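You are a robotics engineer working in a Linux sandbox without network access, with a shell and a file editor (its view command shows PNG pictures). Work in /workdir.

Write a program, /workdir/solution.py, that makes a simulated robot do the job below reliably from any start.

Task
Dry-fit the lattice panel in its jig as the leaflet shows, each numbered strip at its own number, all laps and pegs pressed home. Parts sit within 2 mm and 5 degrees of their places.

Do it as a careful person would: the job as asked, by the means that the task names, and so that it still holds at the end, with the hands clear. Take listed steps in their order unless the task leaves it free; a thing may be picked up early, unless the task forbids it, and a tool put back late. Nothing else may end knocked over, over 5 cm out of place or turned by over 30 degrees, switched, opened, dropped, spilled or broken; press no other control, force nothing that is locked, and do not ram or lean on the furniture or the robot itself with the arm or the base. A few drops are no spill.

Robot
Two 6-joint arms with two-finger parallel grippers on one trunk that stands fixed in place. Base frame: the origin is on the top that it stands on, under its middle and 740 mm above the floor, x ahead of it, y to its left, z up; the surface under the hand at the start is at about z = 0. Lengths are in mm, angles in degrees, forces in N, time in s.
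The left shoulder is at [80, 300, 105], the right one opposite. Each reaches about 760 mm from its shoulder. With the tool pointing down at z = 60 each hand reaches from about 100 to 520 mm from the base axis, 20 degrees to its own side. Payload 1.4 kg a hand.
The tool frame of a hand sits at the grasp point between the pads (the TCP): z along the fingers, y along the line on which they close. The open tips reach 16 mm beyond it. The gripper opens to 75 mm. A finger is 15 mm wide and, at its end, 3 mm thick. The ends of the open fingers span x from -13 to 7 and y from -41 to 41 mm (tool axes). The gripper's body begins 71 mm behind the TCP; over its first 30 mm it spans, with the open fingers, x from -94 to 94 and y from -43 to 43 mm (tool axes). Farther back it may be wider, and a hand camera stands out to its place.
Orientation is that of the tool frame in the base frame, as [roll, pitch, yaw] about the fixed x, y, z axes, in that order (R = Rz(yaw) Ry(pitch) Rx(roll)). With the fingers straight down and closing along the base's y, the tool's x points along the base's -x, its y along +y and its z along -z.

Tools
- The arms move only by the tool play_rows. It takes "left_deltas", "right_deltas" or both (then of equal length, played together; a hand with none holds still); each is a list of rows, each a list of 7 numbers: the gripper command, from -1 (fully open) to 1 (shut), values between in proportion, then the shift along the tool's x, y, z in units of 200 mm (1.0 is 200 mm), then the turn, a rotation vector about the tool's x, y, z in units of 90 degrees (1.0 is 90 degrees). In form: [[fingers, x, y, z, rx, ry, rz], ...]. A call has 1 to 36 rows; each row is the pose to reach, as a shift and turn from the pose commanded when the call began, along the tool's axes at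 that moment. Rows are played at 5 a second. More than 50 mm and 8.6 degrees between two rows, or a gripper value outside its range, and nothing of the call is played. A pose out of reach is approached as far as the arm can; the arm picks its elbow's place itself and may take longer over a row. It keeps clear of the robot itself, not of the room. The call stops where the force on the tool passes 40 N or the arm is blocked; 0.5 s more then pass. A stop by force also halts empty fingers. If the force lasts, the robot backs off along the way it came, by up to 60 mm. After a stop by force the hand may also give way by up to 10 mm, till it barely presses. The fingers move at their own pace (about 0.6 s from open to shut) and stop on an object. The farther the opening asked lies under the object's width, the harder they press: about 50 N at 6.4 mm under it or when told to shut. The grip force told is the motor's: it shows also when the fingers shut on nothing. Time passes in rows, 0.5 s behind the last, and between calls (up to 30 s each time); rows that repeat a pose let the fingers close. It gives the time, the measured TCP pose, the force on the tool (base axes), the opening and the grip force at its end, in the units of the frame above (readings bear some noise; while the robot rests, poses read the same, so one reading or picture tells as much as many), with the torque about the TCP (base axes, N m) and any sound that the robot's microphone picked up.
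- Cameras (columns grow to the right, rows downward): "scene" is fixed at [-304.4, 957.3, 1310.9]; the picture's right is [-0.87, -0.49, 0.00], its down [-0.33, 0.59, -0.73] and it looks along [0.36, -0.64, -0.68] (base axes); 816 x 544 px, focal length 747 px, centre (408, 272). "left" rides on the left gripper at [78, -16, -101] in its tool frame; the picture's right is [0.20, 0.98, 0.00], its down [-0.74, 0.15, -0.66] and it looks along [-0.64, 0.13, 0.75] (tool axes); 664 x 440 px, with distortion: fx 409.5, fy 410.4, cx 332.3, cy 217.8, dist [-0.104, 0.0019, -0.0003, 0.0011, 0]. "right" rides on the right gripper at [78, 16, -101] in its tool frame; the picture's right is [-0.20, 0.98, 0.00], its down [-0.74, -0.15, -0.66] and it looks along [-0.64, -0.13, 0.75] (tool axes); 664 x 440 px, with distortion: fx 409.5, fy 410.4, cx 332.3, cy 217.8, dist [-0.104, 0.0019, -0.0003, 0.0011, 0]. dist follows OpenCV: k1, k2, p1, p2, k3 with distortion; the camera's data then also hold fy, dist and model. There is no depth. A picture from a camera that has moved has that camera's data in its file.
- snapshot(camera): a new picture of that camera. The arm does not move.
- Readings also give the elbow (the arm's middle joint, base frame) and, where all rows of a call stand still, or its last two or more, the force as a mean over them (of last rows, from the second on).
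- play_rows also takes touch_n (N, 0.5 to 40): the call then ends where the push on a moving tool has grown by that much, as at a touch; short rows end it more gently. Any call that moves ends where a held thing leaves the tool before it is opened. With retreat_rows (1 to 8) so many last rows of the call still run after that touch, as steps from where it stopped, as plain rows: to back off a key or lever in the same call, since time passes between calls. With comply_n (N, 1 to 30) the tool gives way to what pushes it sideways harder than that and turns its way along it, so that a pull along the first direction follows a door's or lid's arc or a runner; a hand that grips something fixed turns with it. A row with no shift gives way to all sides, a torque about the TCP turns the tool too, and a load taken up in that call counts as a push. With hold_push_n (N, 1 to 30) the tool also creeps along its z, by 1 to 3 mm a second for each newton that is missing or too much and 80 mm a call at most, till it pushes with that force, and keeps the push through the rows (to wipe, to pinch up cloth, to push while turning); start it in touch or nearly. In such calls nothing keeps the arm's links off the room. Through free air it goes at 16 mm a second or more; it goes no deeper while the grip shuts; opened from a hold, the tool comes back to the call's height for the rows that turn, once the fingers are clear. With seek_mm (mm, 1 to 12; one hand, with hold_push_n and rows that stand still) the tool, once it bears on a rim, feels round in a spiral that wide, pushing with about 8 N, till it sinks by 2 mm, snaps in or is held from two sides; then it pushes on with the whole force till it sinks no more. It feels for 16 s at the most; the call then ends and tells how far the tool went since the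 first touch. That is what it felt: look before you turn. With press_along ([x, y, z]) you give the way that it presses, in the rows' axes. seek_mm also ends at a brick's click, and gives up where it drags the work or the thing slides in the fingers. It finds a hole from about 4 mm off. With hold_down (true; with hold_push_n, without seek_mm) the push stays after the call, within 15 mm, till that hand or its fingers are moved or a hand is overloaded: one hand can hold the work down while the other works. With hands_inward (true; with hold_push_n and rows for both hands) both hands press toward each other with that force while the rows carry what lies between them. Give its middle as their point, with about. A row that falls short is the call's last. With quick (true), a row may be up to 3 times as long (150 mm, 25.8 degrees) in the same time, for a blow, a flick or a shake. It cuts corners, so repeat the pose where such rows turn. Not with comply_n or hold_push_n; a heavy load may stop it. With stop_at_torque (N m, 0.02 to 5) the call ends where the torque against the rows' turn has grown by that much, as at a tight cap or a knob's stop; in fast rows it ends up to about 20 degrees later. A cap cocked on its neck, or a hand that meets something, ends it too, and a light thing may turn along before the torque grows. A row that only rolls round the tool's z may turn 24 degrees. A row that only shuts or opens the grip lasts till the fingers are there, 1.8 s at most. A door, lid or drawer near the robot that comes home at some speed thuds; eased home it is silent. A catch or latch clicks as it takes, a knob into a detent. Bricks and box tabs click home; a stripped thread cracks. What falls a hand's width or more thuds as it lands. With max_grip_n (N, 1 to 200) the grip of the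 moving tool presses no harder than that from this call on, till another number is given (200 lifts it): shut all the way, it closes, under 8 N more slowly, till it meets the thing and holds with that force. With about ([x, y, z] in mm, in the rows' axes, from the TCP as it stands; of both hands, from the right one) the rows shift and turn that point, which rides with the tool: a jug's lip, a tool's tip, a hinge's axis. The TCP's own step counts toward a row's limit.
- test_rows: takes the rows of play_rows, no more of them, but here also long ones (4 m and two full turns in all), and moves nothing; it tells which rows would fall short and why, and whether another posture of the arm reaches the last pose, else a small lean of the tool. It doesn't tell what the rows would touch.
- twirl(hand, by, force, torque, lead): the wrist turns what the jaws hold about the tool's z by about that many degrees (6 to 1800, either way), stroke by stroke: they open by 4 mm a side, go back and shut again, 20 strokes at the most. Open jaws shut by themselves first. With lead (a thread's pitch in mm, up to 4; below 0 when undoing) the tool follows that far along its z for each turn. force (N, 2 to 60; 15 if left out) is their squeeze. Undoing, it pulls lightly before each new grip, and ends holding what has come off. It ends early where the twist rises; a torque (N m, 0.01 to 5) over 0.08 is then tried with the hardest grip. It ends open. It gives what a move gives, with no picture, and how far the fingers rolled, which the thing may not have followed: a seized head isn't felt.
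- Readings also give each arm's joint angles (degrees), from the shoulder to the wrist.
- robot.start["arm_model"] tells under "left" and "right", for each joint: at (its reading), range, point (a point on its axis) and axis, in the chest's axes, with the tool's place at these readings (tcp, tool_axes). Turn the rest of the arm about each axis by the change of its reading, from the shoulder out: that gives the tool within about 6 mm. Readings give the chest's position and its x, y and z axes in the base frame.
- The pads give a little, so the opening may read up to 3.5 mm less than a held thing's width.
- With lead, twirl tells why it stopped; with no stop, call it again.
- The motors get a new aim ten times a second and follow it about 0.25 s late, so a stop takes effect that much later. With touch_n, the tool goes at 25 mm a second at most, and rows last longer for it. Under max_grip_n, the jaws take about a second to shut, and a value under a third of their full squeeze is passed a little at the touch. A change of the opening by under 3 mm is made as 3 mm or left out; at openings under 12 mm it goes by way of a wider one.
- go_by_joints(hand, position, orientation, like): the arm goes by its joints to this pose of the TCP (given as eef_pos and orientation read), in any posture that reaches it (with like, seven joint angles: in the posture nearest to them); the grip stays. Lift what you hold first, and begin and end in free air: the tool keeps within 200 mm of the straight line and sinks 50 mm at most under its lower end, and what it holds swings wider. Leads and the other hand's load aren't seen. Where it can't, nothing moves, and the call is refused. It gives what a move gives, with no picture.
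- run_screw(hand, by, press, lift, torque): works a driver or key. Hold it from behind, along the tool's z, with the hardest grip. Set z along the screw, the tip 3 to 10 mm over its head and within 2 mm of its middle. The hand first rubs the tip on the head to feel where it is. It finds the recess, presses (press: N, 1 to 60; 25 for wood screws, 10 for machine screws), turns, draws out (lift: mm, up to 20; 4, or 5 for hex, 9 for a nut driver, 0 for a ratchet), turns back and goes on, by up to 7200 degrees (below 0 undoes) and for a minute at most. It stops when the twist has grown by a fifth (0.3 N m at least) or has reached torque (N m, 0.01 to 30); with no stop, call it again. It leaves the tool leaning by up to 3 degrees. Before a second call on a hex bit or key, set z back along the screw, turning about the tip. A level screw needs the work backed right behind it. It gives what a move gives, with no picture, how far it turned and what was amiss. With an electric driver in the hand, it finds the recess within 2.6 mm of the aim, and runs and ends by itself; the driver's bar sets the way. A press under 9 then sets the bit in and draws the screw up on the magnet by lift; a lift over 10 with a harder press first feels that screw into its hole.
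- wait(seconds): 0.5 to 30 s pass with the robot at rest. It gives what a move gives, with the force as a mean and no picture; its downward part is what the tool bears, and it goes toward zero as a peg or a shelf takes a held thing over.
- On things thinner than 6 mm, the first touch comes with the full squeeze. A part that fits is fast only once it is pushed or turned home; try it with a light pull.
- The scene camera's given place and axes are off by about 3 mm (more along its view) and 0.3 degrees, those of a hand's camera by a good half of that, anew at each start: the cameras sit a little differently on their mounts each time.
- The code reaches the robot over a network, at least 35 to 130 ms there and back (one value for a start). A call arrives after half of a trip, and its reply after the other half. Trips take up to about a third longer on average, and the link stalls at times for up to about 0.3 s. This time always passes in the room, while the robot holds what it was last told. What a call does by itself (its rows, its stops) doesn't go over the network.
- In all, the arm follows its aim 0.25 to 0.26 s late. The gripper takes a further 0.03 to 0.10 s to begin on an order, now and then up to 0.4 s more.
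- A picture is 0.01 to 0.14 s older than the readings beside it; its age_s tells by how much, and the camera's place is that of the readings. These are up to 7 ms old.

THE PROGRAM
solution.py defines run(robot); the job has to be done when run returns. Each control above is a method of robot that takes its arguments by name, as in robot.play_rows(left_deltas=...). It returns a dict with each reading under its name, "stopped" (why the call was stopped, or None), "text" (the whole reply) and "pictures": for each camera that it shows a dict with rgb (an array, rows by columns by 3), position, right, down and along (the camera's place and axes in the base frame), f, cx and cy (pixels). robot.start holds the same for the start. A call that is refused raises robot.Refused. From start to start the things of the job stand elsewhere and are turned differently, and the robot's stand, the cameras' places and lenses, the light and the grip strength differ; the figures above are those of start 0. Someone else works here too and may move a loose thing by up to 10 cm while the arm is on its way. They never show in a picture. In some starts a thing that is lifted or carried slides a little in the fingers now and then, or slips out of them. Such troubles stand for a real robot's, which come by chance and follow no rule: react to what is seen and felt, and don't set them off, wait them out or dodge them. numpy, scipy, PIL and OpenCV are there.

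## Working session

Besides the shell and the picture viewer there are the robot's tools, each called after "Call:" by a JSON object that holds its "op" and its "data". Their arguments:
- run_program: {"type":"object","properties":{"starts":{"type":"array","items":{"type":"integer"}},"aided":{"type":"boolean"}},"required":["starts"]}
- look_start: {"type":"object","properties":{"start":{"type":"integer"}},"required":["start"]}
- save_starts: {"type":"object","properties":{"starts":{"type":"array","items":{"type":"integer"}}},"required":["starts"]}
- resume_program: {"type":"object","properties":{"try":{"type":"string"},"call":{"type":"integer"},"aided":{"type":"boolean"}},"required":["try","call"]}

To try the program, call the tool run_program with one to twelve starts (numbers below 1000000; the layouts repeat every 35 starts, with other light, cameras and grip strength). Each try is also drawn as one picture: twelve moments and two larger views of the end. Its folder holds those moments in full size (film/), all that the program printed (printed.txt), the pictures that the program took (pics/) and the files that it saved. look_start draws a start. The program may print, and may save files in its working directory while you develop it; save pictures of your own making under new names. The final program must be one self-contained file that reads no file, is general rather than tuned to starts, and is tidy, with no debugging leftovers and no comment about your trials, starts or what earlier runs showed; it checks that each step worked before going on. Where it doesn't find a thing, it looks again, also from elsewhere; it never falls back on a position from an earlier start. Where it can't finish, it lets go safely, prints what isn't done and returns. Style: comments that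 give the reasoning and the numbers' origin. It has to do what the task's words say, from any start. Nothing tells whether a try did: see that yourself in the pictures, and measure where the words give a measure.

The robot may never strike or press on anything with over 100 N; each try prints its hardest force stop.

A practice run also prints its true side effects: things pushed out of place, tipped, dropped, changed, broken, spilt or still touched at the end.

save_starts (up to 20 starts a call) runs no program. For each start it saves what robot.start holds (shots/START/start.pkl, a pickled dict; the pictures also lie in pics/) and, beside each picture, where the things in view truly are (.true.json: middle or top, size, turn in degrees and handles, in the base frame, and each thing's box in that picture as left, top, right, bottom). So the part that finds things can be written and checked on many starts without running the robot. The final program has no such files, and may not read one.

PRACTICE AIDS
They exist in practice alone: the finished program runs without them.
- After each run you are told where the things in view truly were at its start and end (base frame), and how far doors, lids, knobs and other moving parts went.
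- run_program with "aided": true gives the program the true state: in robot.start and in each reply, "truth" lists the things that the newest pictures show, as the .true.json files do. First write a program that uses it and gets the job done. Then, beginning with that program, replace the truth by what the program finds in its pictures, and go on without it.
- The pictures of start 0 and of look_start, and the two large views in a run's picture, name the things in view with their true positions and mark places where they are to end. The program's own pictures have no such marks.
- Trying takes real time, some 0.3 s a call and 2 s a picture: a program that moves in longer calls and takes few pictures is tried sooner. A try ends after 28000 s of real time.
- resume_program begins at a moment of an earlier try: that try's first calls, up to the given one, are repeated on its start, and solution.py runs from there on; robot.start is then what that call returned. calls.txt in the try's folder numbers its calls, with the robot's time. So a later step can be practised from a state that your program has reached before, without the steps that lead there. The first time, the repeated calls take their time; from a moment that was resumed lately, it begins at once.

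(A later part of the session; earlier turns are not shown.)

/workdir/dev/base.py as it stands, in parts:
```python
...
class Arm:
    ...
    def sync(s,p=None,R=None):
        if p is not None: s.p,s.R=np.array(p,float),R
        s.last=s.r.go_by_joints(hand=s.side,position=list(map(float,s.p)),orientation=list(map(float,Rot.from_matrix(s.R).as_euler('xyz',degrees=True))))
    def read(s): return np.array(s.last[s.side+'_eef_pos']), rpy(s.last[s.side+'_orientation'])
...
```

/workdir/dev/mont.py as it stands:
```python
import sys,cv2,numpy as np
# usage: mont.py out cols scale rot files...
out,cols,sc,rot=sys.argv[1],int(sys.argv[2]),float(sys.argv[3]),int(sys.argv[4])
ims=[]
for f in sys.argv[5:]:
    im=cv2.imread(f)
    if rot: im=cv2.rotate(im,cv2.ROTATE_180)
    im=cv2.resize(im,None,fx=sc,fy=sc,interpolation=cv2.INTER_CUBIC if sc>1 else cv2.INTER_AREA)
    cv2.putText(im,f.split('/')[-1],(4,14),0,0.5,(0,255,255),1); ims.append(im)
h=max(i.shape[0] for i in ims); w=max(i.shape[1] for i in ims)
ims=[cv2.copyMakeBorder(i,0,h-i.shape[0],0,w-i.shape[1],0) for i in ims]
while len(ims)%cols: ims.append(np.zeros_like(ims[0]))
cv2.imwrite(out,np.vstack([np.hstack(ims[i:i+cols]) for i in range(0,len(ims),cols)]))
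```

Call:
{"op": "run_program", "data": {"starts": [3], "aided": true}}

```text
start 3: the program ran to its end; ended at 211 s after 128 calls; force stops 0; side effects: none; picture: runs/005_start3/film.png
truly, at the start (base frame, mm): frame stile middle [321.0, -219.0, 8.0], turned -5.0 degrees; frame rail middle [352.0, -410.0, 8.0], turned 60.0 degrees; frame stile middle [346.0, -291.0, 8.0], turned -2.0 degrees; frame rail middle [513.0, -419.0, 8.0], turned -45.0 degrees; numbered cross strip middle [147.0, 181.0, 9.0], turned -69.0 degrees; numbered cross strip middle [253.0, 305.0, 16.0], turned -90.0 degrees; numbered cross strip middle [310.0, 222.0, 9.0], turned 6.0 degrees; numbered cross strip middle [335.0, 305.0, 16.0], turned -90.0 degrees; numbered cross strip middle [376.0, 305.0, 16.0], turned -90.0 degrees; numbered cross strip middle [417.0, 305.0, 16.0], turned -90.0 degrees; numbered cross strip middle [458.0, 305.0, 16.0], turned -90.0 degrees; long notched strip middle [461.0, 15.0, 16.0], turned -90.0 degrees; long notched strip middle [499.0, 15.0, 16.0], turned -90.0 degrees; corner peg middle [267.0, 420.0, 23.0], turned -90.0 degrees; corner peg middle [312.0, 420.0, 23.0], turned -90.0 degrees; corner peg middle [357.0, 420.0, 23.0], turned -90.0 degrees
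truly, at the end (base frame, mm): frame stile middle [321.0, -219.0, 8.0], turned -5.0 degrees; frame rail middle [352.0, -410.0, 8.0], turned 60.0 degrees; frame stile middle [346.0, -291.0, 8.0], turned -2.0 degrees; frame rail middle [513.0, -419.0, 8.0], turned -45.0 degrees; numbered cross strip middle [147.0, 181.0, 9.0], turned -69.0 degrees; numbered cross strip middle [253.0, 305.0, 16.0], turned -90.0 degrees; numbered cross strip middle [335.0, 305.0, 16.0], turned -90.0 degrees; numbered cross strip middle [376.0, 305.0, 16.0], turned -90.0 degrees; numbered cross strip middle [417.0, 305.0, 16.0], turned -90.0 degrees; numbered cross strip middle [458.0, 305.0, 16.0], turned -90.0 degrees; long notched strip middle [461.0, 15.0, 16.0], turned -90.0 degrees; long notched strip middle [499.0, 15.0, 16.0], turned -90.0 degrees; corner peg middle [267.0, 420.0, 23.0], turned -90.0 degrees; corner peg middle [312.0, 420.0, 23.0], turned -90.0 degrees; corner peg middle [357.0, 420.0, 23.0], turned -90.0 degrees; corner peg middle [402.0, 420.0, 23.0], turned -90.0 degrees
err [-0.37  0.62 -4.99] rot [ 0.73  0.09 -0.4 ] F [1.6, -0.9, -0.7] open 75.0 0.1 None
 left t 144.7 cmd [233.02  62.05 165.96] err [-0.32 -0.55 -2.86] rot [0.   0.45 0.58] F [1.1, -0.7, -0.2] open 75.0 0.0 None
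 left t 149.7 cmd [181.95  85.51  88.4 ] err [-1.35 -1.21 -0.3 ] rot [ 0.37  0.4  -0.46] F [-0.1, -0.1, 0.9] open 75.0 0.0 None
 left t 152.0 cmd [409.21   4.56  78.13] err [-0.41  4.64  3.17] rot [ 0.12 -0.34 -0.17] F [-2.1, 0.4, -0.6] open 75.0 0.1 None
 left t 154.0 cmd [367.48  -0.63  97.14] err [ 1.62 -0.47 -2.74] rot [0.17 0.7  0.39] F [-0.5, -0.7, -0.5] open 75.0 0.1 None
 left t 158.1 cmd [219.16  48.12 116.64] err [ 0.34 -1.32 -2.54] rot [-0.12  0.5   0.48] F [0.9, -2.1, 0.0] open 75.0 0.0 None
 left t 163.0 cmd [372.25 113.37  81.39] err [-3.95  0.03  1.01] rot [ 0.28  0.27 -0.43] F [0.6, 0.2, 0.1] open 75.0 0.0 None
 left t 164.9 cmd [213.21 145.54  94.26] err [-1.11 -4.24  0.84] rot [-0.58  0.18  0.19] F [1.7, -0.6, 0.7] open 75.0 0.0 None
 left t 168.4 cmd [240.82  60.58  90.13] err [-0.92  3.32  1.17] rot [ 0.6  -0.1   0.72] F [-0.9, 0.9, 0.2] open 75.0 0.1 None
 left t 170.2 cmd [169.31  18.09 139.05] err [-1.61 -0.29  0.55] rot [-0.3  -0.32 -0.08] F [-0.3, 1.9, -0.6] open 75.0 0.0 None
 left t 176.0 cmd [230.19 298.68  82.67] err [-0.59  1.72  1.13] rot [ 0.35  0.07 -0.27] F [0.0, 0.1, -0.6] open 75.0 0.0 None
 left t 177.5 cmd [229.17 336.13 126.96] err [-1.97 -0.33 -2.26] rot [0.36 0.32 0.04] F [-0.2, -2.1, -1.6] open 75.0 0.1 None
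 left t 183.1 cmd [270.22 316.45  89.78] err [-4.12  1.55  0.12] rot [-0.47  0.42  0.62] F [-0.6, 0.2, 0.5] open 75.0 0.1 None
 left t 188.7 cmd [405.3  346.82 123.02] err [-2.2  -2.32 -0.22] rot [ 0.56  0.37 -0.36] F [-0.9, -1.2, -0.1] open 75.0 0.2 None
 left t 192.6 cmd [259.8  288.27  95.52] err [ 3.1  -0.07  0.88] rot [-0.36  0.08  0.4 ] F [-0.3, 0.2, 0.7] open 75.0 0.0 None
 left t 194.4 cmd [184.69 282.82 122.3 ] err [ 1.11  1.98 -0.2 ] rot [-0.45 -0.05  0.4 ] F [-0.7, 0.6, -0.2] open 75.0 0.0 None
 left t 196.7 cmd [356.44 400.47  80.14] err [-4.64 -2.47 -0.64] rot [-0.46  0.13 -0.07] F [-1.8, 0.1, -0.7] open 75.0 0.1 None
 left t 198.5 cmd [357.34 432.93 111.22] err [-0.74 -1.33 -1.32] rot [0.3  0.38 0.32] F [0.8, -0.6, 1.0] open 75.0 0.1 None
 left t 201.6 cmd [289.87 409.38 143.04] err [ 1.53 -0.58 -1.54] rot [-0.54 -0.14  0.57] F [0.6, 0.6, -0.2] open 75.0 0.1 None
 left t 207.8 cmd [346.85 409.56  77.34] err [-2.15 -0.96  0.16] rot [ 0.38  0.06 -0.25] F [0.2, -1.0, -0.2] open 75.0 0.0 None
```

```bash
cd /workdir/runs/005_start3/pics; ls *.png | tr '\n' ' '; python3 /workdir/dev/mont.py /workdir/tmp/a.png 3 0.85 1 $(ls *_right.png | tail -9); python3 /workdir/dev/mont.py /workdir/tmp/b.png 3 0.85 1 $(ls *_left.png | tail -12)
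```

```text
000_left.png 000_right.png 000_scene.png 003_right.png 006_right.png 008_right.png 011_right.png 013_right.png 015_right.png 018_right.png 020_right.png 023_right.png 025_right.png 028_right.png 030_right.png 033_right.png 036_right.png 038_right.png 040_right.png 043_right.png 045_right.png 047_right.png 050_right.png 052_right.png 055_right.png 057_right.png 060_right.png 062_right.png 064_right.png 067_right.png 069_right.png 072_right.png 074_right.png 079_left.png 082_left.png 085_left.png 087_left.png 089_left.png 092_left.png 094_left.png 096_left.png 099_left.png 101_left.png 103_left.png 105_left.png 108_left.png 110_left.png 113_left.png 115_left.png 117_left.png 120_left.png 122_left.png 124_left.png 127_left.png 129_left.png 131_left.png 134_left.png 136_left.png 139_left.png 141_left.png 143_left.png 145_left.png 147_left.png 150_left.png 152_left.png 
```

View /workdir/tmp/a.png

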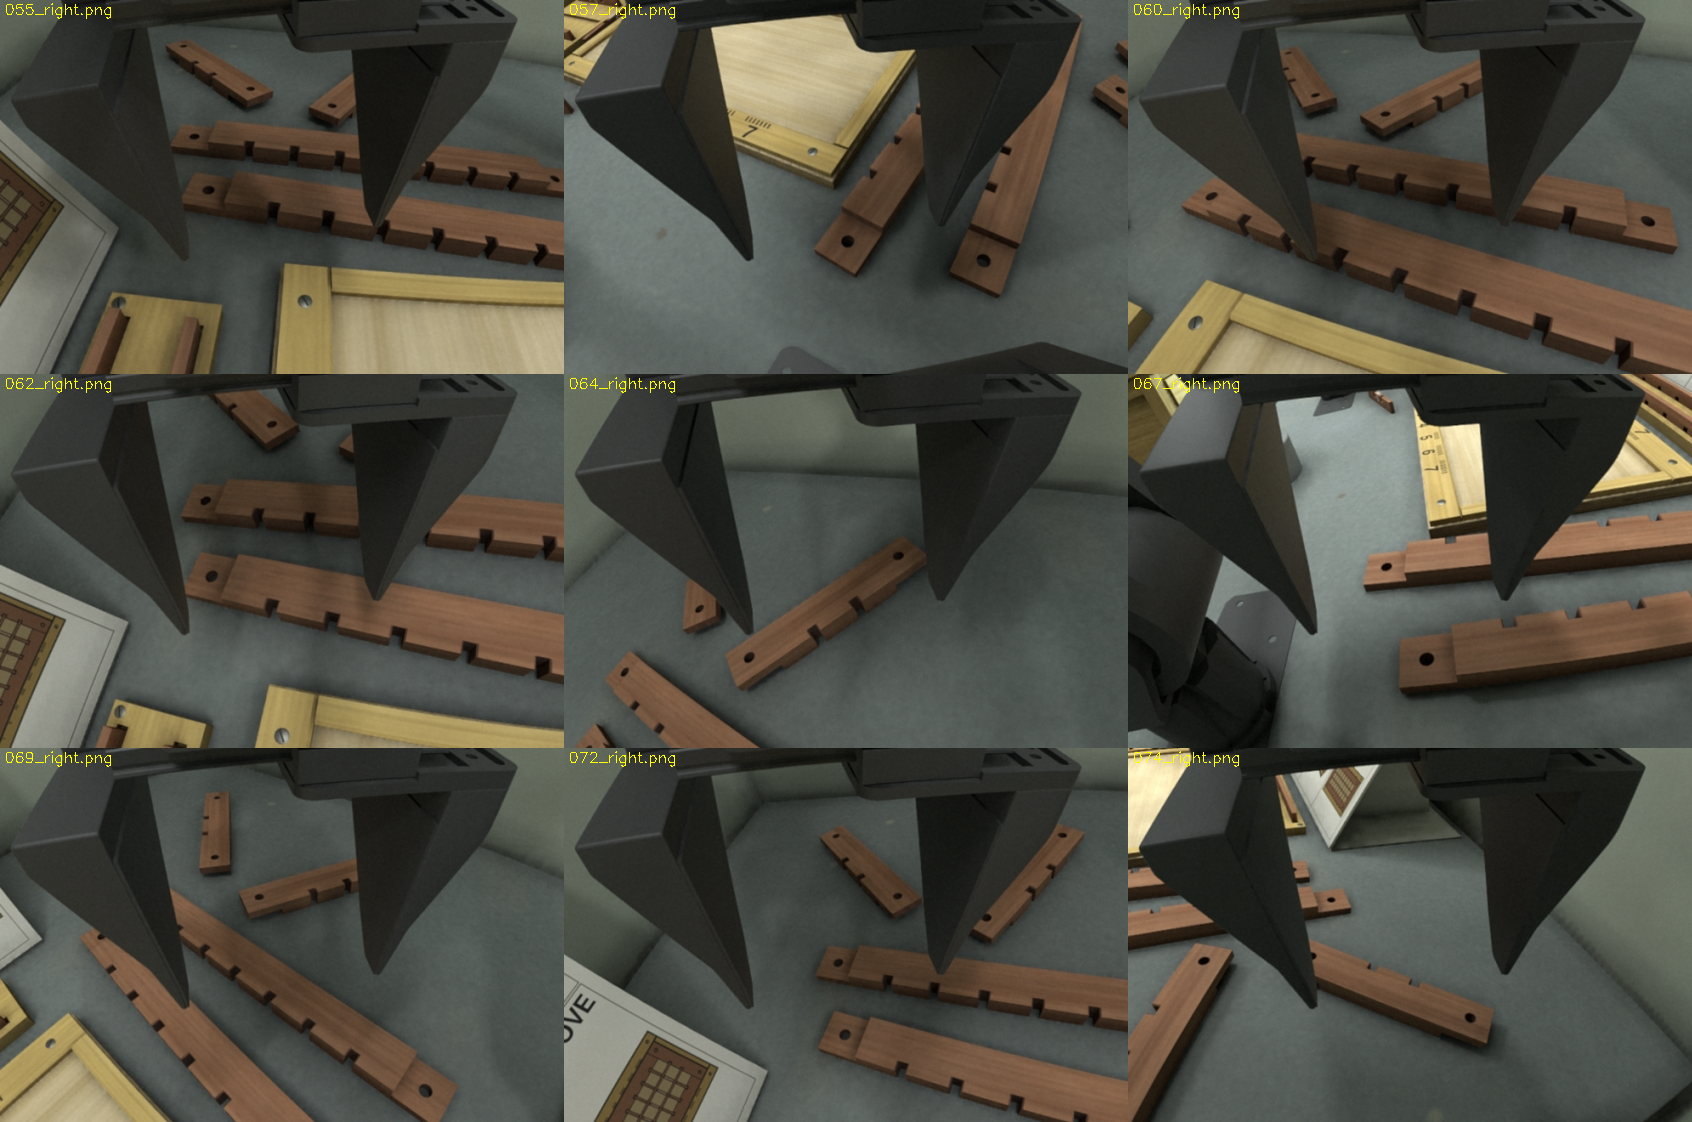

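View /workdir/tmp/b.png

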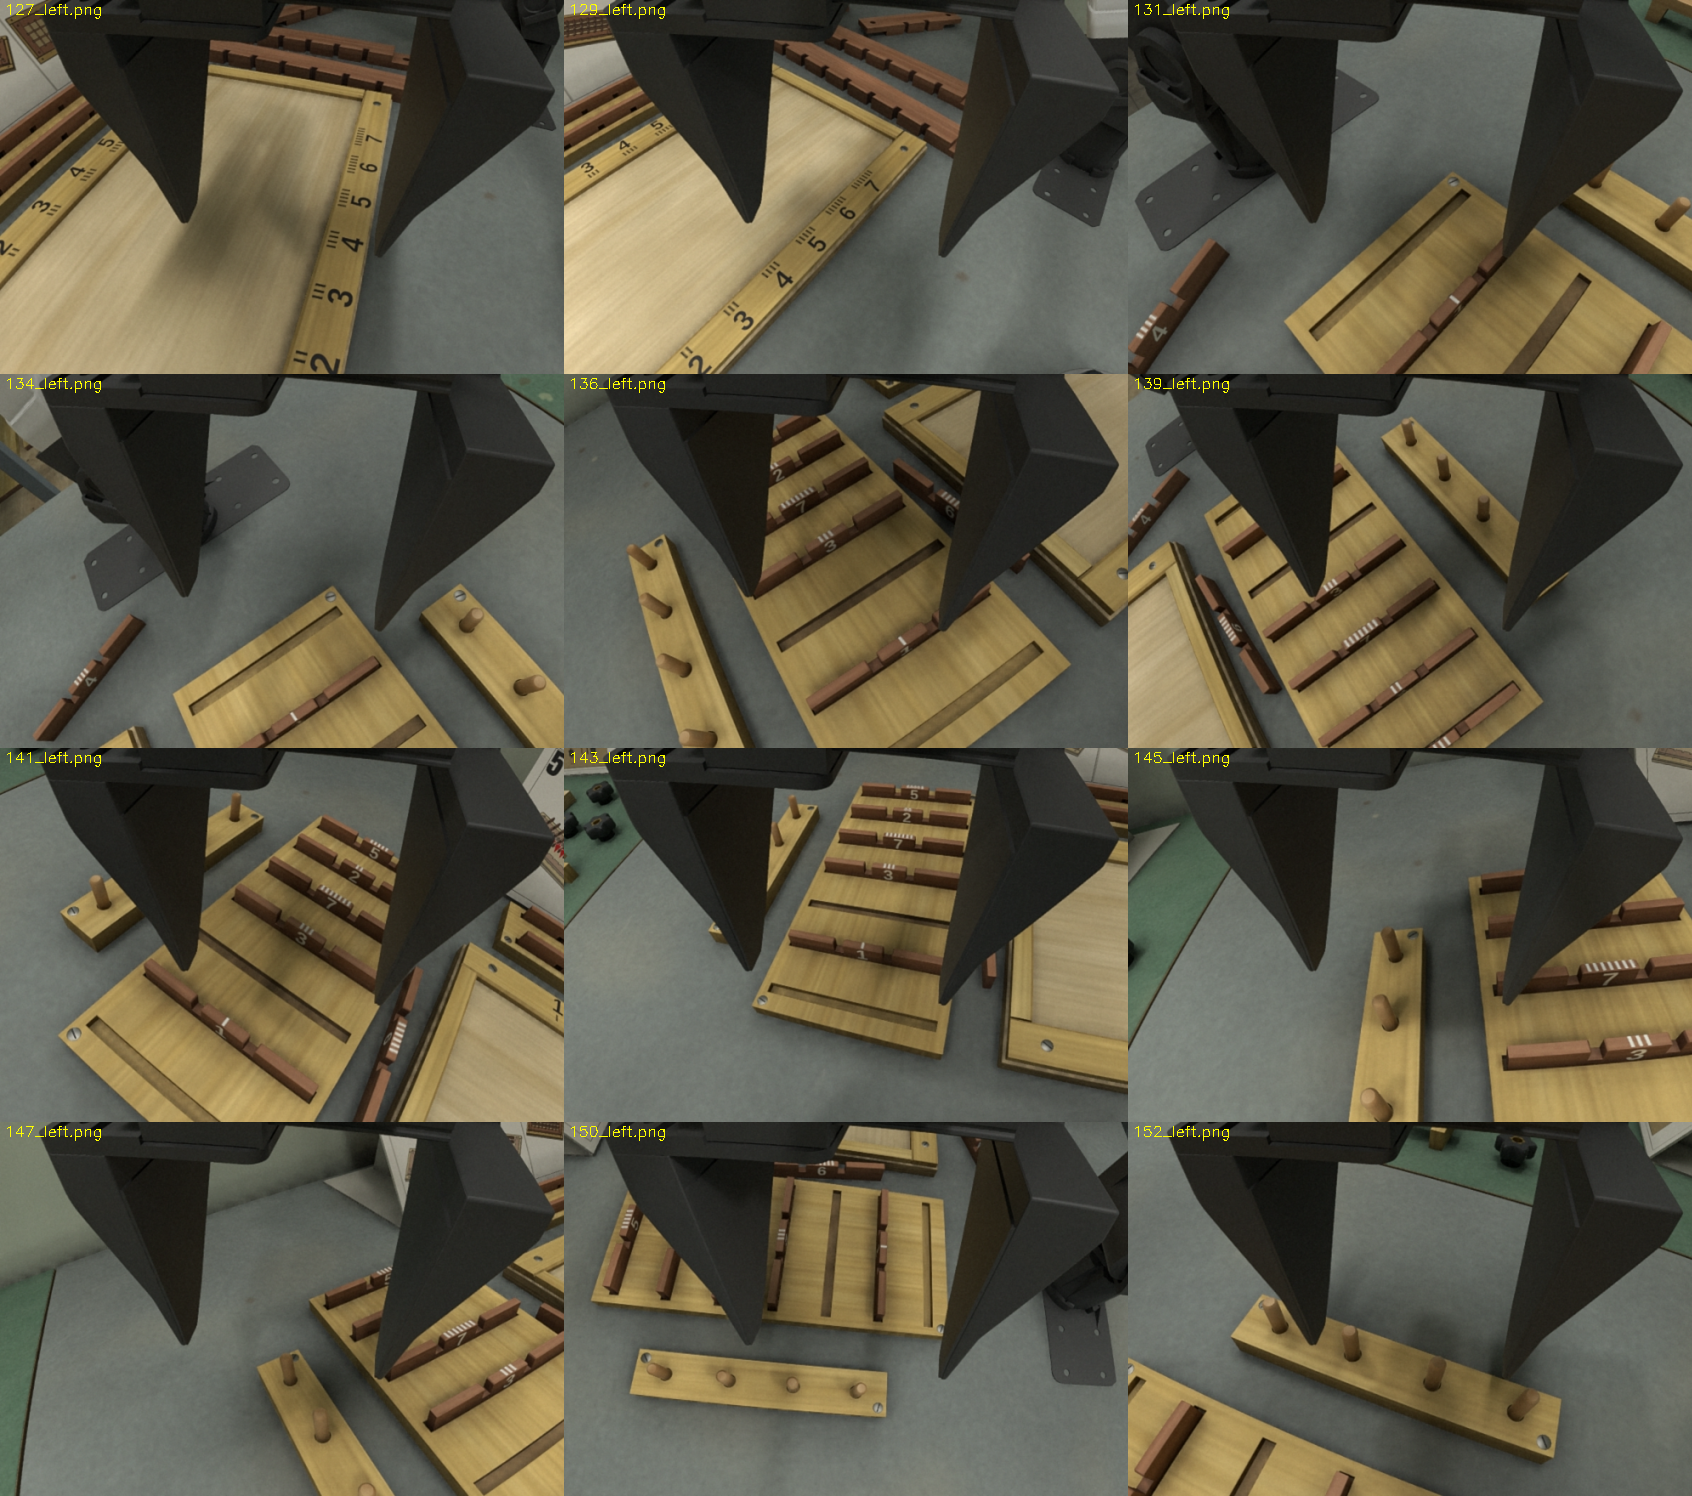

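```bash
cd /workdir/runs/005_start3/pics; python3 /workdir/dev/mont.py /workdir/tmp/a.png 2 1.3 1 003_right.png 008_right.png 013_right.png 020_right.png 089_left.png 103_left.png
```

```text
(no output)
```

View /workdir/tmp/a.png

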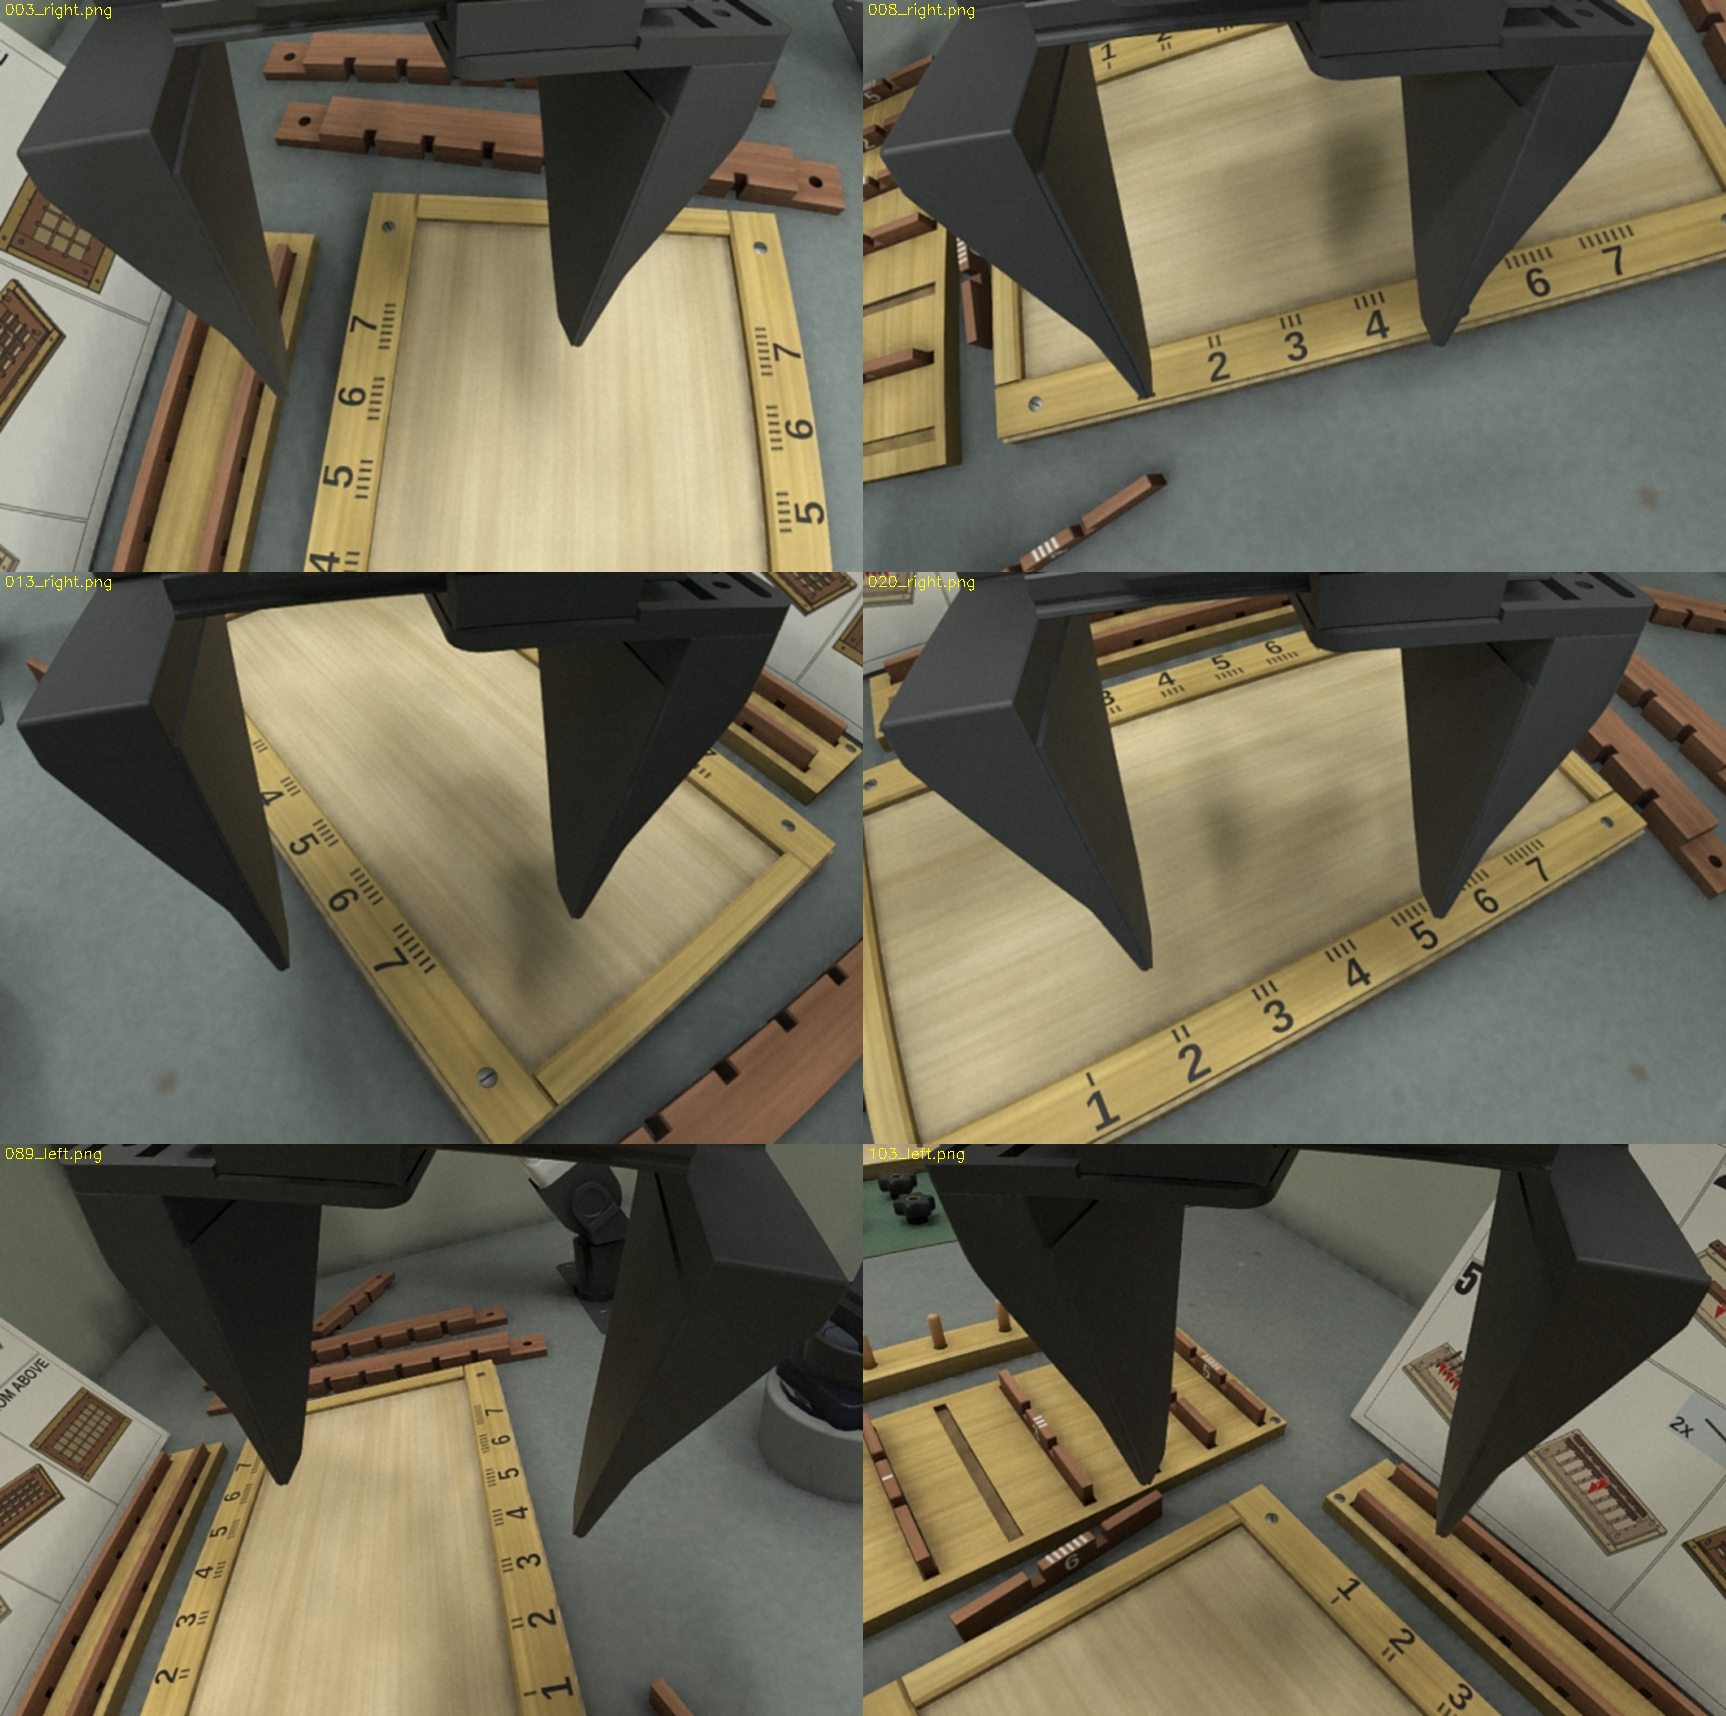

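```bash
cd /workdir; cat > dev/boot.py <<'EOF'
exec(open('dev/base.py').read())
from scipy.optimize import least_squares
def load(n):
    j=json.load(open(f'runs/005_start3/pics/{n}.json')); j['im']=cv2.imread(f'runs/005_start3/pics/{n}.png'); return j
K=np.array([[409.5,0,332.3],[0,410.4,217.8],[0,0,1]]); DIST=np.array([-0.104,0.0019,-0.0003,0.0011,0])
def proj(X,R,t):
    c=(X-t)@R; x=c[:,0]/c[:,2]; y=c[:,1]/c[:,2]; r=x*x+y*y; k=1+DIST[0]*r+DIST[1]*r*r
    return np.c_[409.5*(x*k+2*DIST[2]*x*y+DIST[3]*(r+2*x*x))+332.3, 410.4*(y*k+DIST[2]*(r+2*y*y)+2*DIST[3]*x*y)+217.8]
O={'003_right':((0,0),{'s+-':(388,226),'s--':(760,247),'t+7':(387,325),'t+6':(376,397),'t+5':(364,478),'t-7':(763,350),'t-6':(773,427),'t-5':(784,511),'o+-':(373,193),'o--':(775,213),'i+-':(416,221),'i--':(728,236)}),
'008_right':((863,0),{'s-+':(1035,404),'t-2':(1215,341),'t-3':(1291,321),'t-4':(1369,300),'t-6':(1528,258),'t-7':(1605,237),'t+1':(1109,66),'t+2':(1166,47),'o-+':(997,437)}),
'013_right':((0,572),{'s--':(487,1077),'s+-':(788,824),'t-3':(259,745),'t-4':(290,787),'t-5':(326,834),'t-6':(367,888),'t-7':(415,950),'o+-':(834,843),'i+-':(783,853)}),
'020_right':((863,572),{'t-1':(1090,1079),'t-2':(1181,1033),'t-3':(1265,990),'t-4':(1341,950),'t-7':(1524,853),'s--':(1607,822),'s++':(870,784),'t+4':(1172,691),'t+5':(1229,673),'t+6':(1282,658)}),
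'089_left':((0,1144),{'s--':(481,1375),'t-1':(530,1693),'t-2':(517,1623),'t-3':(507,1564),'t-4':(498,1517),'t-5':(490,1477),'t-6':(484,1443),'t+2':(187,1673),'t+3':(203,1618)})}
J=np.array([310,15,0.])
def pt(k,g):
    sx=1 if k[1]=='+' else -1
    if k[0]=='t': return [sx*g[0],(4-int(k[2]))*36,12]
    sy=1 if k[2]=='+' else -1
    return {'s':[sx*g[1],sy*g[2],12],'o':[sx*g[3],sy*g[4],12],'i':[sx*g[5],sy*g[6],g[7]]}[k[0]]
C={n:load(n) for n in O}
def pose(n,x): c=C[n]; return Rot.from_rotvec(x[:3]).as_matrix()@np.array([c['right'],c['down'],c['along']]).T, np.array(c['position'])+x[3:]
def res(x):
    out=[]
    for i,(n,((X0,Y0),o)) in enumerate(O.items()):
        R,t=pose(n,x[8+6*i:14+6*i])
        uv=np.array([[663-((a-X0+.5)/1.3-.5),439-((b-Y0+.5)/1.3-.5)] for a,b in o.values()])
        out.append((proj(np.array([pt(k,x) for k in o])+J,R,t)-uv).ravel())
    return np.concatenate(out)
r=least_squares(res,np.r_[90,97,167,110,187,84,174,7,np.zeros(30)])
print(r.x[:8],r.fun.std())
for i,n in enumerate(O): print(n,np.degrees(r.x[8+6*i:11+6*i]),r.x[11+6*i:14+6*i])
def ortho(im,R,t,x0,x1,y0,y1,z,s):
    xs=np.arange(x1,x0,-1/s); ys=np.arange(y1,y0,-1/s); Y,X=np.meshgrid(ys,xs)
    uv=proj(np.c_[X.ravel(),Y.ravel(),np.full(X.size,z)]+J,R,t).reshape(*X.shape,2).astype('f4')
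    o=cv2.remap(im,uv[...,0],uv[...,1],cv2.INTER_CUBIC)
    for v in range(int(np.ceil(x0/10))*10,x1,10): cv2.line(o,(0,int((x1-v)*s)),(8,int((x1-v)*s)),(0,255,255)); cv2.putText(o,str(v),(10,int((x1-v)*s)+4),0,.35,(0,255,255))
    for v in range(int(np.ceil(y0/10))*10,y1,10): cv2.line(o,(int((y1-v)*s),0),(int((y1-v)*s),8),(0,255,255)); cv2.putText(o,str(abs(v)),(int((y1-v)*s)-10,20),0,.35,(0,255,255))
    return o
if __name__=='__main__':
    P={n:pose(n,r.x[8+6*i:14+6*i]) for i,n in enumerate(O)}
    a=ortho(C['013_right']['im'],*P['013_right'],-120,-60,-200,0,12,7)
    b=ortho(C['020_right']['im'],*P['020_right'],-120,-70,-60,140,12,7)
    c=ortho(C['003_right']['im'],*P['003_right'],70,120,-200,0,12,7)
    cv2.imwrite('tmp/a.png',np.vstack([a,b,c]))
EOF
python3 dev/boot.py
```

```text
[ 89.66  97.38 164.55 108.98 186.39  83.58 172.61   7.81] 0.33711652266124675
003_right [1.4  0.78 3.12] [-4.58 -5.66 -3.  ]
008_right [1.27 1.27 2.14] [ 5.25 -6.16 -4.48]
013_right [0.31 3.64 2.27] [ 9.34  1.08 -3.11]
020_right [0.6  2.26 2.34] [ 3.92 -5.95 -4.68]
089_left [-0.03 -2.28  2.28] [-9.78 -1.79 -4.8 ]
```

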